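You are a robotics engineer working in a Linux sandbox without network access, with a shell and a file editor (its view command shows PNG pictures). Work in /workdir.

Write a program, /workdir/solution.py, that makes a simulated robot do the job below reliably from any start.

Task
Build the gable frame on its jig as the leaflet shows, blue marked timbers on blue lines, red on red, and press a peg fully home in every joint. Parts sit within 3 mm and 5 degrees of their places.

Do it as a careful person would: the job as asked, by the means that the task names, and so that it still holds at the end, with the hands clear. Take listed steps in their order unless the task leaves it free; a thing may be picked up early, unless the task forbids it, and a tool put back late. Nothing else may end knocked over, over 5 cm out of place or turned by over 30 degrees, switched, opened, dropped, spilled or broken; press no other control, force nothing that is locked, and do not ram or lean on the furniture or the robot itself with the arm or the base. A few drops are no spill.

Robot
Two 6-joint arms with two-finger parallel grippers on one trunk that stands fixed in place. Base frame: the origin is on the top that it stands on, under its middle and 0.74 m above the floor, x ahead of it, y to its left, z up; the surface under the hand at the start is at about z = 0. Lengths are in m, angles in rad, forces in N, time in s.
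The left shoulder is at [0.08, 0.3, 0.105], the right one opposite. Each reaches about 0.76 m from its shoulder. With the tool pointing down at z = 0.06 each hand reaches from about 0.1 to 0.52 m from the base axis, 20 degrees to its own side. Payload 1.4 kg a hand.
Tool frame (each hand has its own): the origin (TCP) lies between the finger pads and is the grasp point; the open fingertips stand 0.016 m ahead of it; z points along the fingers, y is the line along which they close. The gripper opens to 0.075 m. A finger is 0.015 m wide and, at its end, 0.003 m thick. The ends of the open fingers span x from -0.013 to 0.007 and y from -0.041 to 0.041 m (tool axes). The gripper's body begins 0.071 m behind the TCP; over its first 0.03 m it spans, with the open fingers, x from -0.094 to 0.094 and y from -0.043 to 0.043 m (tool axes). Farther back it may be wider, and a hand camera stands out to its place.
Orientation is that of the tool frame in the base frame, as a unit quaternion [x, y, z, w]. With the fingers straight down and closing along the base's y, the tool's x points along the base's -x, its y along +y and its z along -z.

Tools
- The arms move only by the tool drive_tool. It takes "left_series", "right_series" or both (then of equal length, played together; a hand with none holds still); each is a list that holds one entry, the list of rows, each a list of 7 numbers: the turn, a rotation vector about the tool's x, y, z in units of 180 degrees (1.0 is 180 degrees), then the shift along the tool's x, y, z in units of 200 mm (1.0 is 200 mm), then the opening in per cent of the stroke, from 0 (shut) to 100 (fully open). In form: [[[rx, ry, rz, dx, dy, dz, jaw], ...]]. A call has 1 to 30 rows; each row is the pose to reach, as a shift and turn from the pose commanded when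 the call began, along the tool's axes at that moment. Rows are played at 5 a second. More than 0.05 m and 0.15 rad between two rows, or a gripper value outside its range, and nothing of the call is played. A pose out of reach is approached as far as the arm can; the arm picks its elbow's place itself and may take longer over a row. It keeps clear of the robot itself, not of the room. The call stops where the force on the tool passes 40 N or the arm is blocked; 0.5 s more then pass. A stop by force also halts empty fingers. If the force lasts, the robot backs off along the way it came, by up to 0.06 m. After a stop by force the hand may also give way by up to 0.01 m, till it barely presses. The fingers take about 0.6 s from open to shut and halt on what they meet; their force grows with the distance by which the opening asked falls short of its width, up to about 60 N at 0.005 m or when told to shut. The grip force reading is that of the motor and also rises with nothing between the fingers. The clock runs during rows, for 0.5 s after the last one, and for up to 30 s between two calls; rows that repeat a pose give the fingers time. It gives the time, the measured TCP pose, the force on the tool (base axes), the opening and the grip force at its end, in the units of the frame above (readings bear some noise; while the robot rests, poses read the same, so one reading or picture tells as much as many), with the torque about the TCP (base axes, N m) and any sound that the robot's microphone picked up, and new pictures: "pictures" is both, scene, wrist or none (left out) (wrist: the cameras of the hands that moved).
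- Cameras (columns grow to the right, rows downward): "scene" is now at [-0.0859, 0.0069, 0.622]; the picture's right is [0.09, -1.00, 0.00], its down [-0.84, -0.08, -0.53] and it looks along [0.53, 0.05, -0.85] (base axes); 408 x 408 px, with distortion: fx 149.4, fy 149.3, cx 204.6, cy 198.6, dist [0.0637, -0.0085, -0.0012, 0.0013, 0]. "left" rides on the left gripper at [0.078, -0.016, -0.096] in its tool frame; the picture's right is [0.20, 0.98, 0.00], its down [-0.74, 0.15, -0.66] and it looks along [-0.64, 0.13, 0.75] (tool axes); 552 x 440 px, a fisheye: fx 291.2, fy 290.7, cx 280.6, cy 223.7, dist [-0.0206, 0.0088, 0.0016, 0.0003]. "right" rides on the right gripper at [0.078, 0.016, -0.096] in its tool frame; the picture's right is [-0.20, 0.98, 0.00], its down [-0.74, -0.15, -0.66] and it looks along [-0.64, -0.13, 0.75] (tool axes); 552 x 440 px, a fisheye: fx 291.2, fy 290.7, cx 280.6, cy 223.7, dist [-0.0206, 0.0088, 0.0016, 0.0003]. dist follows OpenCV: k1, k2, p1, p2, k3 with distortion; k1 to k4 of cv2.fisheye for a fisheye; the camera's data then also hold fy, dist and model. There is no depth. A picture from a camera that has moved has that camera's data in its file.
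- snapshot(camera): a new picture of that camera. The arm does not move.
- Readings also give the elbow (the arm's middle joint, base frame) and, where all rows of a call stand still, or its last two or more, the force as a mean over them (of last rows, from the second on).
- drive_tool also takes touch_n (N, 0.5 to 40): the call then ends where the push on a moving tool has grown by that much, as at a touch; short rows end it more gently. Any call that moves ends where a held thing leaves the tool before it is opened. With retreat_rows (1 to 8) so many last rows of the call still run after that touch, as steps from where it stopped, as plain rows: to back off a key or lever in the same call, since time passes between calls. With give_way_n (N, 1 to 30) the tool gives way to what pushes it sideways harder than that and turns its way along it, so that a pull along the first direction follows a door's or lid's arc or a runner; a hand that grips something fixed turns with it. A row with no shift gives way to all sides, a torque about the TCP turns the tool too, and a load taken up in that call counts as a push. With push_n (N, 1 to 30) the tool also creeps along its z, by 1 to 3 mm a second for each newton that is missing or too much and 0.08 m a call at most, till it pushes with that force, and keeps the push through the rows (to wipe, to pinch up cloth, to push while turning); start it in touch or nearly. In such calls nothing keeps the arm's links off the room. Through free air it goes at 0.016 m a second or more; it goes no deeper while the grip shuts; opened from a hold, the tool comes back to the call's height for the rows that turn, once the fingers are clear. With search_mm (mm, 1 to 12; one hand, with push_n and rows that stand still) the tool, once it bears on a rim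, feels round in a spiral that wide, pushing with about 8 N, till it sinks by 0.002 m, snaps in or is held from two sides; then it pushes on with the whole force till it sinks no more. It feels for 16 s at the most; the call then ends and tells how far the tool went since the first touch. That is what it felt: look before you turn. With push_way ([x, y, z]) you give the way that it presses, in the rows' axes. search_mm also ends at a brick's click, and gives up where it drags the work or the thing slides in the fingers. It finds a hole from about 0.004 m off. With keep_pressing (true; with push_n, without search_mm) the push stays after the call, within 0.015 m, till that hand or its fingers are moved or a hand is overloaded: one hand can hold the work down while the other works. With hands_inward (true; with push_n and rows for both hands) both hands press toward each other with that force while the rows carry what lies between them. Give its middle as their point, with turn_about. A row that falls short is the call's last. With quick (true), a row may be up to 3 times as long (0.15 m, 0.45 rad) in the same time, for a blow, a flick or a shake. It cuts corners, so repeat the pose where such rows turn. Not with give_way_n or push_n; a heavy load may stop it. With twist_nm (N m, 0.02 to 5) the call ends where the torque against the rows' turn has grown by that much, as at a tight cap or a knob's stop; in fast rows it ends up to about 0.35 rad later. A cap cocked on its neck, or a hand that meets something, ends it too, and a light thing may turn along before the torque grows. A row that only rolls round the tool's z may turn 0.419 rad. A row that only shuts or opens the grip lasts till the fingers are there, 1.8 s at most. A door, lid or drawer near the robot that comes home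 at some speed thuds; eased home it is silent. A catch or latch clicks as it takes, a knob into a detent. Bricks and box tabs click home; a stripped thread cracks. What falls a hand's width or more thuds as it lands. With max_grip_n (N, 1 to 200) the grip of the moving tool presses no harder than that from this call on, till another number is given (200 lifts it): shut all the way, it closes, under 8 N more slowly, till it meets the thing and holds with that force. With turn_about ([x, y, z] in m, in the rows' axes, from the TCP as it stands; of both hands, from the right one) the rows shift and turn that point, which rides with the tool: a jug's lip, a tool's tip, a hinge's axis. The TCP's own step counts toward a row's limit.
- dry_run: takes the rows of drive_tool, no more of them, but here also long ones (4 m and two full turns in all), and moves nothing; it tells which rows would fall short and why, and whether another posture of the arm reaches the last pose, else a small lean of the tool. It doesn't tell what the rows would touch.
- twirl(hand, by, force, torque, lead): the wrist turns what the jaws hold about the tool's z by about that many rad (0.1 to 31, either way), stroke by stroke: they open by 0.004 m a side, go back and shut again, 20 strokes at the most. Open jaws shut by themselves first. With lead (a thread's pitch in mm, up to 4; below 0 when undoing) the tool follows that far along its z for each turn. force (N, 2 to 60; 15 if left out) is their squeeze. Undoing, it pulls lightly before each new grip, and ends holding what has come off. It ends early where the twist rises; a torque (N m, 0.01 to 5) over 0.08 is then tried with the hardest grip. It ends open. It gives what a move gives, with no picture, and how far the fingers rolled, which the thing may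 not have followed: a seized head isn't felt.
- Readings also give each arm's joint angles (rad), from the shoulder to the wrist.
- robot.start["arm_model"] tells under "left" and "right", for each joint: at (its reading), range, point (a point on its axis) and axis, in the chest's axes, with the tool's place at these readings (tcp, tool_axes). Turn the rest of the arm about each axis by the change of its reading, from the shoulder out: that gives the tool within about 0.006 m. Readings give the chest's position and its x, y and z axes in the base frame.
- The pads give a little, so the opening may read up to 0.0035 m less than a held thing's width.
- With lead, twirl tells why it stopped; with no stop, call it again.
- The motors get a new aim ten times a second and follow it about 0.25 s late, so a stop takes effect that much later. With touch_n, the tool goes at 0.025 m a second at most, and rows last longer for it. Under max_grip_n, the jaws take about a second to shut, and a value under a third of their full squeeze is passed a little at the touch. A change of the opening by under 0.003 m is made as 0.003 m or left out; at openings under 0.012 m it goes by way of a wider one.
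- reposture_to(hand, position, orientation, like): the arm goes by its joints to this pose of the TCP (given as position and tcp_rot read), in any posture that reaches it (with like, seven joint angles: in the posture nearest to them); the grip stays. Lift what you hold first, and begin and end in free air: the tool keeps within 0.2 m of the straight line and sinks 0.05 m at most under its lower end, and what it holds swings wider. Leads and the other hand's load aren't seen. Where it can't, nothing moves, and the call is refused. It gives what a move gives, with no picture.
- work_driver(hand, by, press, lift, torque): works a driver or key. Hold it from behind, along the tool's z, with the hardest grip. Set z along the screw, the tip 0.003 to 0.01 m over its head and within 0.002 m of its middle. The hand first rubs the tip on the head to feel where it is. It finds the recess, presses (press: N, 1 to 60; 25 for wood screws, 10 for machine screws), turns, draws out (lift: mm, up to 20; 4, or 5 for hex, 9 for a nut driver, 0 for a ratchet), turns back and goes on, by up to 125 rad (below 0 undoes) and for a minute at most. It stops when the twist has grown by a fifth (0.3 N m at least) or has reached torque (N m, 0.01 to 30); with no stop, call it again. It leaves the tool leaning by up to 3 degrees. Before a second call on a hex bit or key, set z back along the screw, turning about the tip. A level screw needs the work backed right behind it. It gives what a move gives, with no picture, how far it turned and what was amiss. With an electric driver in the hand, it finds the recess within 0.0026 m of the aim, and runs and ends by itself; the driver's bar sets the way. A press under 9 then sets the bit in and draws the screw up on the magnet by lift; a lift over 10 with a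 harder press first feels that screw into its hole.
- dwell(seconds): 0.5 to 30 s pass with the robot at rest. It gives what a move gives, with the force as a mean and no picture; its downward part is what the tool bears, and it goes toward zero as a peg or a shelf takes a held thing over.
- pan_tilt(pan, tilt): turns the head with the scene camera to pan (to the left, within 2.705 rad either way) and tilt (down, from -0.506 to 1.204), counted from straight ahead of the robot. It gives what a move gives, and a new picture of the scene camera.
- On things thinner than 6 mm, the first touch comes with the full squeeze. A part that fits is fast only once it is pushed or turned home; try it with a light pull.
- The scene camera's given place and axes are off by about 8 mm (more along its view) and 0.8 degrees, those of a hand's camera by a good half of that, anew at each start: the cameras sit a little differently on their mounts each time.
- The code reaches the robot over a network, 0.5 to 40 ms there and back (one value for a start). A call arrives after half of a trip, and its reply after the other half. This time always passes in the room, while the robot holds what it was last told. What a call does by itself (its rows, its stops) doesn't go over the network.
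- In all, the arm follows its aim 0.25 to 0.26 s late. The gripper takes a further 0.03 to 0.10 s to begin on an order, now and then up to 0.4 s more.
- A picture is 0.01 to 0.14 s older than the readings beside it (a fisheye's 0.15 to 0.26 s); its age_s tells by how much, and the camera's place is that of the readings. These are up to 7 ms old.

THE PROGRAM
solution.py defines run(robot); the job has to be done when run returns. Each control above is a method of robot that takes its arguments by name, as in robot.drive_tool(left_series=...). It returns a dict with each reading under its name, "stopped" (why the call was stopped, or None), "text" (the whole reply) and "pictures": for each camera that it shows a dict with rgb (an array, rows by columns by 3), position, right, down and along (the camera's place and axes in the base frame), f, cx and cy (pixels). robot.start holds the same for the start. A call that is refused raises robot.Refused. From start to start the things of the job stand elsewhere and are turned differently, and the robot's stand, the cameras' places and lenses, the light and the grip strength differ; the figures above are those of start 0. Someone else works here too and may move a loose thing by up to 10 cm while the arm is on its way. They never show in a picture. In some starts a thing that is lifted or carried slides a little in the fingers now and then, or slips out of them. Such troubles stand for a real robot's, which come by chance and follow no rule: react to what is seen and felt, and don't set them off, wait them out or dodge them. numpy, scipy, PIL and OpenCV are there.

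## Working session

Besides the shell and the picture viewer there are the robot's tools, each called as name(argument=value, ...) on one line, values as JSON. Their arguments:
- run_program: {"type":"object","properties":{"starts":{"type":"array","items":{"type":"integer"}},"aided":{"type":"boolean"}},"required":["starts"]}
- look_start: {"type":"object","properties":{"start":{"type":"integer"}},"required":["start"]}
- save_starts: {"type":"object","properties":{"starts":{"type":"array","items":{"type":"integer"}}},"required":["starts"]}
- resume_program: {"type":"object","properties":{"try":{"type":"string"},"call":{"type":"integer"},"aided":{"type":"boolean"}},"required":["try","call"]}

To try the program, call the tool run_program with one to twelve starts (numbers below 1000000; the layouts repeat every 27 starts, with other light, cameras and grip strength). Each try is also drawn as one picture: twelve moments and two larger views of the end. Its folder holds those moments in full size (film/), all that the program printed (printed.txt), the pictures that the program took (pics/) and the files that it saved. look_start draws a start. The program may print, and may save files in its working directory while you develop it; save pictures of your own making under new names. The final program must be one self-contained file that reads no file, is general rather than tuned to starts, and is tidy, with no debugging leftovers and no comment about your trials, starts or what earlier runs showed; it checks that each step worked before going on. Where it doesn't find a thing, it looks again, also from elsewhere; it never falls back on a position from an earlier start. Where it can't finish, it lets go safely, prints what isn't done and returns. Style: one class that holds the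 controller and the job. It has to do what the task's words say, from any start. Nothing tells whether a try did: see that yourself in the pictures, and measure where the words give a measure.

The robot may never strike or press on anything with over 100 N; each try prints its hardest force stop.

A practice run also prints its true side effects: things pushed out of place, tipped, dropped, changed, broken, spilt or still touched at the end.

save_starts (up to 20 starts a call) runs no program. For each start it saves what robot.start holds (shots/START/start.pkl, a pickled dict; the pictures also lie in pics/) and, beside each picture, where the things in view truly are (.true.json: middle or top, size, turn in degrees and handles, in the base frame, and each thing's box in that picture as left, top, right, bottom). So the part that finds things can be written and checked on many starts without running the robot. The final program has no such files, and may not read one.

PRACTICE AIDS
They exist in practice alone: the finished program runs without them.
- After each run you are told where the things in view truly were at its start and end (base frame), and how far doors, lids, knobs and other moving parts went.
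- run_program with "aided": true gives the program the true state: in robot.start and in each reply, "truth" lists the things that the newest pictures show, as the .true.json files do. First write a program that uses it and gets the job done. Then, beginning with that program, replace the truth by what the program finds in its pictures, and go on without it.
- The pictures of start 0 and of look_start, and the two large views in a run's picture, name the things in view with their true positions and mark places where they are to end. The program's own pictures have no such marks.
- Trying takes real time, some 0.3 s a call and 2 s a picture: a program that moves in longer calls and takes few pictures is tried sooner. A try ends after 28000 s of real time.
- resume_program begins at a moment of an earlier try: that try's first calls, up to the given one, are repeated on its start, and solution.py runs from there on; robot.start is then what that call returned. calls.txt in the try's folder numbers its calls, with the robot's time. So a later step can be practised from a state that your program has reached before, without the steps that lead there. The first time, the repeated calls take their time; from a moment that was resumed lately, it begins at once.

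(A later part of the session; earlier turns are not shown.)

```bash
cd /workdir; wc -l src/*.py
```

```text
  230 src/a_geometry.py
  174 src/b_parts.py
  325 src/c_vision.py
  151 src/d_control.py
  207 src/e_motion.py
  174 src/f_survey.py
  142 src/g_grasp.py
  158 src/h_timbers.py
  241 src/i_pegs.py
 1802 total
```

```bash
cd /workdir; cat src/a_geometry.py src/b_parts.py src/d_control.py
```

```text
"""Builds the timber gable frame on its jig and presses a peg into every joint.

Both arms are first calibrated against the lines on the jig. Every timber and peg is then found
with the hand cameras, measured again in the hand, and steered to its place by sight.
Poses are 4x4 matrices in the base frame; twists are (rotation vector, shift) about a pivot.
"""
import contextlib
import itertools
from types import SimpleNamespace

import cv2
import numpy as np
from scipy.spatial.transform import Rotation

MM = 0.001
X, Y, Z = 0, 1, 2


# ---------------------------------------------------------------------------------- geometry

def spin(axis, angle):
    """Turn about one of the coordinate axes; takes arrays of angles too."""
    angle = np.asarray(angle, float)
    pose = np.zeros(angle.shape + (4, 4)) + np.eye(4)
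    i, j = (axis + 1) % 3, (axis + 2) % 3
    pose[..., i, i] = pose[..., j, j] = np.cos(angle)
    pose[..., j, i], pose[..., i, j] = np.sin(angle), -np.sin(angle)
    return pose


def shift(x=0.0, y=0.0, z=0.0):
    """Pure shift; takes arrays too."""
    step = np.stack(np.broadcast_arrays(x, y, z), -1)
    pose = np.zeros(step.shape[:-1] + (4, 4)) + np.eye(4)
    pose[..., :3, 3] = step
    return pose


def place(pose):
    return pose[..., :3, 3]


def heading(pose):
    return np.arctan2(pose[..., 1, 0], pose[..., 0, 0])


def level(pose, z):
    """The pose laid flat at height z."""
    return shift(pose[..., 0, 3], pose[..., 1, 3], z) @ spin(Z, heading(pose))


def apply(pose, points):
    return points @ np.swapaxes(pose[..., :3, :3], -1, -2) + pose[..., None, :3, 3]


def motion(twist, pivot):
    """The rigid motion that a twist about the pivot stands for."""
    twist = np.asarray(twist, float)
    pose = np.zeros(twist.shape[:-1] + (4, 4)) + np.eye(4)
    pose[..., :3, :3] = Rotation.from_rotvec(twist[..., :3]).as_matrix()
    pose[..., :3, 3] = pivot - pose[..., :3, :3] @ pivot + twist[..., 3:]
    return pose


def twist_between(start, end):
    """The twist about the start's origin that leads to the end."""
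    turn = Rotation.from_matrix(end[..., :3, :3] @ np.swapaxes(start[..., :3, :3], -1, -2))
    return np.concatenate([turn.as_rotvec(), place(end) - place(start)], -1)


def norm(vectors):
    return np.linalg.norm(vectors, axis=-1)


def unit(vectors):
    return vectors / (norm(vectors)[..., None] + 1e-12)


def spread(turns, shifts, frame=np.eye(4)):
    """Covariance of a twist from its standard deviations along the axes of a frame."""
    axes = np.kron(np.eye(2), frame[:3, :3])
    return axes @ np.diag(np.square(np.r_[turns, shifts])) @ axes.T


def around(corners, z, count=12):
    """Points at height z on the sides of a polygon, so many on each."""
    shares = np.linspace(0, 1, count, endpoint=False)[:, None, None]
    ring = (corners + (np.roll(corners, -1, 0) - corners) * shares).swapaxes(0, 1).reshape(-1, 2)
    return np.c_[ring, np.full(len(ring), z)]


def outside(corners, points):
    """About how far points lie outside a convex polygon, seen from above; negative within it."""
    along = unit(np.roll(corners, -1, 0) - corners)
    normals = np.c_[along[:, 1], -along[:, 0]]
    return (points[..., :2] @ normals.T - (corners * normals).sum(1)).max(-1)


def grid(*axes):
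    """All combinations of the values, as one flat array for each axis."""
    return np.reshape(np.meshgrid(*axes, indexing="ij"), (len(axes), -1))


def eased(length):
    """Shares of a way that is so many full steps long, with a soft start and a softer end."""
    count = int(np.ceil(length + min(1.5 * length, 2.2) + 1e-6))
    steps = np.minimum(1, np.minimum(0.5 * np.arange(1, count + 1), 0.15 * 2.0**np.arange(count)[::-1]))
    return np.cumsum(steps) / steps.sum()


inv = np.linalg.inv


# -------------------------------------------------------------------------------------- arms

SIDE = {"left": 1, "right": -1}
LOWER = np.array([-2.5, -1.53, 0.5, -1.5359, -1.5359, -2.059])  # the elbow is never let straight
UPPER = np.array([2.5, 2.05, 3.05, 1.5359, 1.5359, 2.059])
JOINT_AXES = (Z, Y, Y, Y, Z, Z)
SHOULDER, UPPER_ARM, FOREARM, ELBOW_RISE, WRIST = 0.02, 0.264, 0.245, 0.06, 0.074
FLANGE = shift(0.044, 0, 0.1663)
STROKE, FINGERTIP = 0.075, 0.016
STIFFNESS = np.array([80, 80, 80, 10, 10, 10])  # of the joints' servos (N m per rad)
DOWN = spin(Y, np.pi)
# Sections of a finger in the tool frame (mm): z, from x, to x, thickness.
FINGER = ((16, -8, 6, 3), (-8, -18, 7, 9), (-50, -47, 8, 31), (-66, -58, 8, 31))


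def arm_base(hand):
    return np.array([0.06, 0.3 * SIDE[hand], 0.105])


def body_gap(points):
    """Least distance of each set of points from the head's pole and the arms' feet."""
    feet = [norm(points[..., :2] - arm_base(hand)[:2]) - 0.06 for hand in SIDE]
    return np.minimum.reduce([norm(points[..., :2]) - 0.075, *feet]).min(-1)


def links(hand, q):
    """The frames of the six joints and of the tool."""
    q = np.moveaxis(q, -1, 0)
    steps = (shift(*arm_base(hand)) @ spin(Z, q[0]),
             shift(SHOULDER) @ spin(Y, q[1]),
             shift(z=UPPER_ARM) @ spin(Y, q[2] - np.pi / 2),
             shift(FOREARM, 0, ELBOW_RISE) @ spin(Y, q[3]),
             shift(WRIST) @ spin(Z, q[4]),
             spin(Y, np.pi / 2) @ spin(Z, q[5]),
             FLANGE)
    return list(itertools.accumulate(steps, np.matmul))


def forward(hand, q):
    return links(hand, q)[-1]


def inverse(hand, tool):
    """Joint angles for a tool pose; NaN where the arm is too short."""
    wrist = place(tool @ inv(FLANGE)) - arm_base(hand)
    yaw = np.arctan2(wrist[..., 1], wrist[..., 0])
    local = spin(Z, -yaw) @ tool
    bend = np.arcsin(np.clip(local[..., 1, 2], -1, 1))
    pitch = np.arctan2(-local[..., 2, 2], local[..., 0, 2])
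    out = norm(wrist[..., :2]) - SHOULDER - WRIST * np.cos(pitch)
    up = wrist[..., 2] + WRIST * np.sin(pitch)
    span, fore = np.hypot(out, up), np.hypot(FOREARM, ELBOW_RISE)
    with np.errstate(invalid="ignore"):
        lift = np.arctan2(out, up) - np.arccos((UPPER_ARM**2 + span**2 - fore**2) / (2 * UPPER_ARM * span))
        elbow = np.arccos((span**2 - UPPER_ARM**2 - fore**2) / (2 * UPPER_ARM * fore))
    elbow = elbow + np.arctan2(ELBOW_RISE, FOREARM)
    roll = heading(spin(Y, -np.pi / 2) @ spin(Z, -bend) @ spin(Y, -pitch) @ local)
    return np.stack([yaw, lift, elbow, pitch - lift - elbow + np.pi / 2, bend, roll], -1)


def slack(q):
    """How far the joints are from their limits; negative where the pose is out of reach."""
    return np.nan_to_num(np.minimum(q - LOWER, UPPER - q).min(-1), nan=-1.0)


def jacobian(hand, q, pivot):
    """Twist about the pivot for each joint, as columns."""
    frames = links(hand, q)
    axes = np.stack([frame[..., :3, axis] for frame, axis in zip(frames, JOINT_AXES)], -2)
    levers = pivot[..., None, :] - np.stack([place(frame) for frame in frames[:6]], -2)
    return np.swapaxes(np.concatenate([axes, np.cross(axes, levers)], -1), -1, -2)


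def strain(hand, q, point, force):
    """How far the aims must lie beyond the joints for a point of the tool to press with this force."""
    return force @ jacobian(hand, q, apply(forward(hand, q), point[None])[0])[3:] / STIFFNESS


def gravity_torque(hand, q):
    """Rough torque of the arm's own weight on each joint, which makes the links sag."""
    frames = links(hand, q)
    torque = 0.0
    for last, centre, mass in ((1, (0, 0, 0.13), 1.4), (2, (0.12, 0, 0.03), 1.0),
                               (3, (0.05, 0, 0), 0.7), (5, (0, 0, 0.07), 0.75)):
        lift = jacobian(hand, q, place(frames[last] @ shift(*centre)))[..., 5, :]
        torque = torque - 9.81 * mass * lift * (np.arange(6) <= last)
    return torque


def upright(hand, position, pitch=0.0, roll=0.0, lean=0.0):
    """A tool pose that points down, then is pitched away from its arm, leaned and rolled."""
    position = np.asarray(position, float)
    out = position - arm_base(hand)
    return (shift(*np.moveaxis(position, -1, 0)) @ spin(Z, np.arctan2(out[..., 1], out[..., 0]))
            @ spin(Y, -np.asarray(pitch)) @ spin(X, lean) @ DOWN @ spin(Z, roll))


def finger_points(openings):
    """Close-set points on the fingers at these openings, and a few on the body, in the tool frame."""
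    z, x0, x1, thick = (np.interp([16, 12, 8, 3, -2, -8, -15, -23, -34], [s[0] for s in FINGER[::-1]], column) * MM
                        for column in np.transpose(FINGER[::-1]))
    points = [np.stack(np.broadcast_arrays(np.linspace(x0, x1, 6), side * (opening / 2 + out * thick), z), -1)
              for opening in openings for side in (-1, 1) for out in (0, 1)]
    return np.vstack([np.reshape(points, (-1, 3)), gripper_solids(0)[0]])


def gripper_solids(opening):
    """The fingers and the gripper's body in the tool frame, each as two rings of points."""
    def ring(z, x0, x1, y0, y1):
        return around(np.array([(x0, y0), (x1, y0), (x1, y1), (x0, y1)]) * MM, z * MM, 3)

    solids = [np.vstack([ring(-66, -94, 14, -48, 48), ring(-110, -94, 14, -48, 48)])]
    for side in (-1, 1):
        rings = [ring(z, x0, x1, side * opening / MM / 2, side * (opening / MM / 2 + thick))
                 for z, x0, x1, thick in FINGER]
        solids += [np.vstack(pair) for pair in zip(rings, rings[1:])]
    return solids


# ------------------------------------------------------------------------------ jig and parts
# The jig's frame lies on its top face in the middle of the tie beam, with x toward the apex and
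# y toward the blue side. A timber's frame lies in the middle of its top face, x along it.
# A peg's frame lies on its axis where the head meets the shank, with z toward the tip.

HALF, HEIGHT = 11 * MM, 20 * MM
HOLE_RADIUS, NOTCH_PLAY, MARK_HALF = 4.05 * MM, 0.25 * MM, (11 * MM, 9 * MM)
HEAD, SHANK, HEAD_RADIUS, SHANK_RADIUS, TIP_RADIUS = np.array([15, 20, 6.5, 4, 2.8]) * MM
TIP = np.array([0, 0, SHANK])
BOARD = np.array([[-153, -204], [185, -204], [185, 204], [-153, 204]]) * MM
BOARD_TOP, PIN_RADIUS, PIN_HEIGHT = 12 * MM, 5 * MM, 8 * MM
PINS = np.array([(x, side * y) for side in (1, -1)
                 for x, y in ((0, 191), (-17, 135), (17, 75), (-121, 88), (-121, 122))]) * MM
RED, WHITE, BLUE, WOOD, OAK = range(5)

# In the leaflet's order: middle (mm) and heading (degrees) on the jig, length along the centre
# line (mm), slant of the two ends, colour, and place of the mark (mm).
TIMBERS = {
    "tie beam": ((0, 0), 90, 370, (0, 0), WHITE, None),
    "blue post": ((-62, 105), 0, 146, (0, 0), BLUE, -51.5),
    "red post": ((-62, -105), 0, 146, (0, 0), RED, -51.5),
    "blue brace": ((-32.5, 72.5), -45, 123, (1, -1), BLUE, 0),
    "red brace": ((-32.5, -72.5), 45, 123, (-1, 1), RED, 0),
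    "blue rafter": ((62.3, 87.7), -45, 270, (0, 0), BLUE, -35),
    "red rafter": ((62.3, -87.7), 45, 270, (0, 0), RED, -35),
    "collar beam": ((72, 0), 90, 187.1, (-1, 1), WHITE, None),
}
# Lower timber, upper timber, and the place of the peg on the jig (mm); the joints with the most play come last.
JOINTS = [(lower.format(colour), upper.format(colour), (x, side * y))
          for lower, upper, x, y in (("tie beam", "{} rafter", 0, 150), ("{} rafter", "collar beam", 72, 78),
                                     ("tie beam", "{} brace", 0, 40), ("{} post", "{} brace", -65, 105),
                                     ("tie beam", "{} post", 0, 105))
          for colour, side in (("red", -1), ("blue", 1))] + [("blue rafter", "red rafter", (150, 0))]


def trace(corners, z, channel, skip=()):
    """Edge points round a polygon, as rows of place, direction and picture channel.

    The brighter side of an edge lies to the left of its direction."""
    rows = []
    for i, (a, b) in enumerate(zip(corners, np.roll(corners, -1, 0))):
        length = norm(b - a)
        count = int(length / (5 * MM if length > 35 * MM else 3 * MM))
        if i not in skip:
            rows += [[*(a + unit(b - a) * at), z, *unit(b - a), 0, channel]
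                     for at in np.linspace(3 * MM, length - 3 * MM, count * (count > 2))]
    return np.array(rows).reshape(-1, 7)


def rim(centre, count=16):
    """Edge points round a peg hole."""
    angle = np.arange(count) * 2 * np.pi / count
    out = np.stack([np.cos(angle), np.sin(angle), 0 * angle], -1)
    return np.c_[centre + HOLE_RADIUS * out, np.cross(out, [0, 0, 1]), np.full(count, WOOD)]


def moved(pose, edges):
    return np.c_[apply(pose, edges[:, :3]), edges[:, 3:6] @ pose[:3, :3].T, edges[:, 6]]


def strip(start, end):
    """Corners of a stretch of timber between two cuts, each given as place and slant."""
    return np.array([(at + slant * y, y) for (at, slant), y in
                     ((start, -HALF), (end, -HALF), (end, HALF), (start, HALF))])


def flat_thing(name, outline, height, faces, holes, colour=WHITE, mark=None):
    """A timber or the peg block: its top faces, holes and mark give the edges that a camera sees."""
    holes = np.array(holes)
    edges = [trace(face, 0, WOOD) for face in faces] + [rim(hole) for hole in holes]
    keys = [(WHITE, hole) for hole in holes]
    if mark is not None:
        corners = np.array([(-1, -1), (-1, 1), (1, 1), (1, -1)]) * MARK_HALF + (mark, 0)
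        edges = [part[np.abs(part[:, 0] - mark) > MARK_HALF[0] + 2 * MM] for part in edges]
        edges.append(trace(corners, 0.25 * MM, WOOD, skip=(1, 3)))
        keys.append((colour, np.array([mark, 0, 0])))
    return SimpleNamespace(name=name, outline=outline, height=height, faces=faces, holes=holes, keys=keys,
                           edges=np.vstack(edges), pose=None, last_seen=None, seated=False)


def block_model():
    outline = np.array([(-1, -1), (1, -1), (1, 1), (-1, 1)]) * (107.5 * MM, 35 * MM)
    holes = [(x * MM, y * MM, 0) for x in range(-90, 91, 36) for y in (-18, 18)]
    return flat_thing("peg block", outline, 26 * MM, [outline], holes)


def timber_model(name):
    """A timber with its notches, its seat on the jig, and the timber that it meets at each hole."""
    middle, angle, length, slants, colour, mark = TIMBERS[name]
    seat = shift(*np.multiply(middle, MM), HEIGHT) @ spin(Z, np.radians(angle))
    ends = [(-length * MM / 2, slants[0]), (length * MM / 2, slants[1])]
    holes, cuts, mates = [], list(ends), []
    for lower, upper, at in JOINTS:
        if name in (lower, upper):
            along = (inv(seat) @ [*np.multiply(at, MM), 0, 1])[0]
            holes.append((along, 0, -HEIGHT / 2 if name == lower else 0))
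            mates.append(upper if name == lower else lower)
            if name == lower:
                cross = np.radians(TIMBERS[upper][1] - angle)
                reach = (HALF + NOTCH_PLAY) / abs(np.sin(cross))
                cuts += [(min(along + way * reach, ends[1][0]), 1 / np.tan(cross)) for way in (-1, 1)]
    cuts.sort()
    faces = [strip(a, b) for a, b in zip(cuts[::2], cuts[1::2]) if b[0] - a[0] > MM]
    timber = flat_thing(name, strip(*ends), HEIGHT, faces, holes, colour, mark if mark is None else mark * MM)
    timber.seat, timber.mates, timber.colour, timber.length = seat, mates, colour, length * MM
    return timber


def jig_lines(timbers):
    """Points on the outlines that are drawn on the jig, away from their crossings."""
    parts = [moved(t.seat @ shift(z=-HEIGHT), trace(t.outline, 0, t.colour)) for t in timbers]
    gaps = [[np.abs(outside(other.outline, apply(inv(other.seat), part[:, :3]))) > 4 * MM
             for other in timbers if other is not timber] for part, timber in zip(parts, timbers)]
    return np.vstack([part[np.all(gap, 0)] for part, gap in zip(parts, gaps)])


def peg_outline():
    """Edge points of a peg's silhouette as rows of place and direction: across, in depth, and along the peg."""
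    rows = [(side * radius, 0, z * MM, 0, 0, side) for side in (1, -1)
            for radius, stations in ((HEAD_RADIUS, range(-13, 0, 3)), (SHANK_RADIUS, range(6, 17, 3))) for z in stations]
    for z, radius, way, angles in ((-HEAD, HEAD_RADIUS - 0.7 * MM, -1, (-0.8, -0.4, 0, 0.4, 0.8)),
                                   (0, HEAD_RADIUS, 1, (-1, 1)), (SHANK, TIP_RADIUS, 1, (-0.6, 0, 0.6))):
        rows += [(radius * np.sin(a), way * radius * np.cos(a), z, -way * np.cos(a), np.sin(a), 0) for a in angles]
    return np.array(rows)


PEG_OUTLINE, PEG_STATIONS = peg_outline(), np.linspace(-HEAD, SHANK - 2 * MM, 12)


def new_peg(pose, score):
    return SimpleNamespace(name="peg", pose=pose, score=score, seated=False, joint=None)


def standing(peg):
    return peg.pose[2, 2] < -0.95


def spine(pose):
    """Points along a peg's axis, from the head to the tip."""
    return apply(pose, np.outer(PEG_STATIONS, [0, 0, 1]))


def overlap(pose, other):
    """Whether two pegs at these poses would take up the same room, seen from above."""
    return norm(spine(pose)[:, None, :2] - spine(other)[:, :2]).min() < 6 * MM


def resting(relief, x, y, yaw, tilt):
    """Poses of a peg that lies on the relief with its tip toward the heading yaw, and down by tilt."""
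    poses = shift(x, y) @ spin(Z, yaw) @ spin(Y, np.pi / 2 + np.asarray(tilt))
    axis = spine(poses)
    radii = np.where(PEG_STATIONS < 2 * MM, HEAD_RADIUS, SHANK_RADIUS) * np.cos(tilt)[..., None]
    return shift(z=(height(relief, axis) + radii - axis[..., 2]).max(-1)) @ poses


def cell(points):
    """Column and row in a relief, which is a map of heights over the table at a millimetre a cell."""
    return np.clip(np.round(points[..., :2] / MM + (150, 800)).astype(np.int32), 0, (999, 1599))


def height(relief, points):
    column, row = np.moveaxis(cell(points), -1, 0)
    return relief[row, column] * MM


def solids(thing, pose):
    """The thing as prisms, each given by the ring of points round either of its ends."""
    if thing.name != "peg":
        return [apply(pose, np.vstack([around(thing.outline, z) for z in (0, -thing.height)]))]
    ring = rim(0, 8)[:, :3] / HOLE_RADIUS
    return [apply(pose, np.vstack([radius * ring, radius * ring + (0, 0, end)]))
            for radius, end in ((HEAD_RADIUS, -HEAD), (SHANK_RADIUS, SHANK))]


# -------------------------------------------------------------------------------- controller

DRAG = np.array([4, 12, 11, 7, 7, 6]) * MM  # how far each joint trails its aim (rad)
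BACKLASH = 2 * MM  # how far a link trails its motor (rad)
JOINT_NOISE = 1.5 * MM  # what the calibration leaves unexplained in a joint (rad)
# Prior spread of an arm's calibration: joint offsets, sag per N m, camera mount, and the arm's stand.
ARM_PRIOR = np.r_[0.02, 0.02, 0.02, 0.05, 0.03, 0.05, np.full(6, 0.003),
                  np.repeat([0.006, 0.003], 3), 0.008, 0.012, 0.005, 0.005, 0.003, 0.002]
JIG_PRIOR = np.array([0.025, 0.02, 0.05])
# Where the tool stands for the calibration: x, y toward the arm's own side and z over the jig, roll and lean.
CALIBRATION_POSES = [(0.0, 0.04, 0.15, 0.0, 0.0), (0.02, 0.12, 0.08, 0.8, 0.25), (-0.04, 0.08, 0.1, 1.7, 0.0),
                     (-0.06, -0.08, 0.08, 0.7, -0.3), (0.02, -0.1, 0.1, -0.3, 0.0), (0.11, 0.03, 0.07, -0.9, 0.2),
                     (0.02, 0.08, 0.12, -1.7, -0.2), (-0.06, 0.13, 0.07, -0.8, 0.0)]
APPROACH = 0.05  # how high over a thing the straight way down to it begins
TIMBER_OPENING, SEAT_OPENING = 0.034, 0.027  # of the fingers, to pick a timber and to leave it in its seat
PEG_ROOM = 0.012  # how much wider than a peg the fingers open to pick it
HEAD_TILTS = (0.26, 0.4, 0.55, 0.7)  # of the tool against a peg that it holds by the head
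HANDOVER = np.array([0.55, 0.22, 2.02, 0.98, 0.81, 1.51])  # the right arm's joints as it holds out a peg
TRAVEL_FLOOR = 0.055  # nothing on the table or the jig reaches this high


class Trouble(Exception):
    """A step did not go as planned."""


class GableBuilder:
    """Holds the controller of both arms and does the job with it."""

    def __init__(self, robot):
        self.robot = robot
        self.reply = robot.start
        self.rng = np.random.default_rng(0)
        self.timbers = {name: timber_model(name) for name in TIMBERS}
        self.block, self.pegs, self.failed_grips = block_model(), [], []
        self.lines = jig_lines(list(self.timbers.values()))
        self.arms = [self.new_arm(hand, 3 + len(ARM_PRIOR) * i) for i, hand in enumerate(SIDE)]
        self.left, self.right = self.arms
        self.guess = np.r_[spot_jig(robot.start["pictures"]["scene"]), 0 * ARM_PRIOR, 0 * ARM_PRIOR]
        self.prior = np.diag(np.r_[JIG_PRIOR, ARM_PRIOR, ARM_PRIOR]**2)
        self.calibration, self.calibration_cov = self.guess.copy(), self.prior
        self.sightings = []

    def new_arm(self, hand, first):
        tool = self.read_pose(hand)
        q, picture = inverse(hand, tool), self.reply["pictures"][hand]
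        return SimpleNamespace(hand=hand, q=q, want=q, aim=q, way=np.zeros(6), synced=False, opening=STROKE,
                               width=STROKE, held=None, grip=None, unknowns=slice(first, first + len(ARM_PRIOR)),
                               lens=picture, mount=inv(tool) @ camera_pose(picture), board_tints=[])

    def read_pose(self, hand):
        pose = shift(*self.reply[hand + "_position"])
        pose[:3, :3] = Rotation.from_quat(self.reply[hand + "_tcp_rot"]).as_matrix()
        return pose

    # ---- the calibrated model

    @property
    def jig(self):
        return shift(*self.calibration[:2], BOARD_TOP) @ spin(Z, self.calibration[2])

    def bias(self, arm, q):
        """True joint angles less the read ones."""
        offsets, sag, _, _ = np.split(self.calibration[arm.unknowns], 4)
        return offsets + sag * gravity_torque(arm.hand, q)

    def stand(self, arm):
        """How the whole arm stands off its nominal pose."""
        return motion(self.calibration[arm.unknowns][18:], arm_base(arm.hand))

    def joints(self, arm, tool):
        """The joint readings at which the tool truly has this pose."""
        q = inverse(arm.hand, inv(self.stand(arm)) @ tool)
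        return q - self.bias(arm, q - self.calibration[arm.unknowns][:6])

    def link_angles(self, arm):
        return arm.q + BACKLASH * np.clip((arm.q - arm.aim) / DRAG, -1, 1)

    def tool(self, arm, q=None):
        """The tool's true pose, now or at these joint readings."""
        q = self.link_angles(arm) if q is None else q
        return self.stand(arm) @ forward(arm.hand, q + self.bias(arm, q))

    def mount(self, arm):
        """The camera's true pose in the tool frame."""
        return motion(self.calibration[arm.unknowns][12:18], place(arm.mount)) @ arm.mount

    def camera_model(self, arm, q):
        """The camera's pose, its slope against the calibration, and its noise, relative to the jig."""
        tool = self.tool(arm, q)
        camera = tool @ self.mount(arm)
        joints = jacobian(arm.hand, q + self.bias(arm, q), place(camera))
        slope = np.zeros((6, len(self.calibration)))
        stand = np.eye(6)
        stand[3:, :3] = np.cross(np.eye(3), place(camera) - arm_base(arm.hand)).T
        slope[:, arm.unknowns] = np.c_[joints, joints * gravity_torque(arm.hand, q),
                                       np.kron(np.eye(2), tool[:3, :3]), stand]
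        slope[3:5, :2] = -np.eye(2)
        slope[:, 2] = -np.r_[0, 0, 1, np.cross([0, 0, 1], place(camera) - place(self.jig))]
        return camera, slope, JOINT_NOISE**2 * joints @ joints.T + spread([5e-4] * 3, [2e-4] * 3)

    def refit(self):
        """Fits the jig's pose and both arms' errors to all sightings of the jig."""
        for _ in range(4):
            information = inv(self.prior)
            pull = information @ (self.guess - self.calibration)
            for arm, q, seen, cov in self.sightings:
                camera, slope, noise = self.camera_model(arm, q)
                miss, weight = twist_between(camera, self.jig @ seen), inv(cov + noise)
                information += slope.T @ weight @ slope
                pull += slope.T @ weight @ miss
            self.calibration_cov = inv(information)
            self.calibration = self.calibration + self.calibration_cov @ pull

    # ---- seeing

    def make_view(self, arm, picture):
        """A picture with the camera's pose, the doubt in that pose, and the pixels that the gripper leaves free."""
        pose, slope, noise = self.camera_model(arm, self.link_angles(arm))
        view = SimpleNamespace(picture=picture, pose=pose, arm=arm, keys=None,
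                               cov=slope @ self.calibration_cov @ slope.T + noise)
        view.free = self.free_pixels(view, self.view_tool(view), arm.width)
        view.oak = oak_map(picture["rgb"], np.percentile(arm.board_tints, 60, 0)) if arm.board_tints else None
        return view

    @staticmethod
    def free_pixels(view, tool, opening):
        rows, columns = np.indices(view.picture["rgb"].shape[:2])
        inside = np.hypot(columns - view.picture["cx"], rows - view.picture["cy"]) < 295
        return hide(view, np.pad(inside[6:-6, 6:-6], 6).astype(np.uint8),
                    [apply(tool, solid) for solid in gripper_solids(opening)])

    def view_tool(self, view):
        return view.pose @ inv(self.mount(view.arm))

    def sight_jig(self, view):
        """Adds a view of the bare jig to the calibration; tells whether the jig was seen."""
        lines = moved(self.jig, self.lines)
        if len(self.sightings) < 3 or np.trace(view.cov[:3, :3]) > 0.008**2:
            view.pose = inv(search_lines(view, lines, view.cov, self.rng)) @ view.pose
        fit = fit_edges(view, lines, view.free, place(view.pose), spread([0.02] * 3, [0.005] * 3), (6, 4, 2.5, 2.5))
        view.pose = inv(fit.motion) @ view.pose
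        if fit.count < 80 or fit.share < 0.6:
            return False
        self.sightings.append((view.arm, self.link_angles(view.arm), inv(self.jig) @ view.pose, fit.cov))
        self.refit()
        bare = apply(self.jig, np.c_[self.rng.uniform(BOARD[0], BOARD[2], (300, 2)), np.zeros(300)])
        bare = bare[visible(view, bare) & (steepness(place(view.pose), bare) > 0.7)]
        view.arm.board_tints += list(tints(sample(blur(np.float32(view.picture["rgb"]), 1), project(view, bare))))
        return True
```

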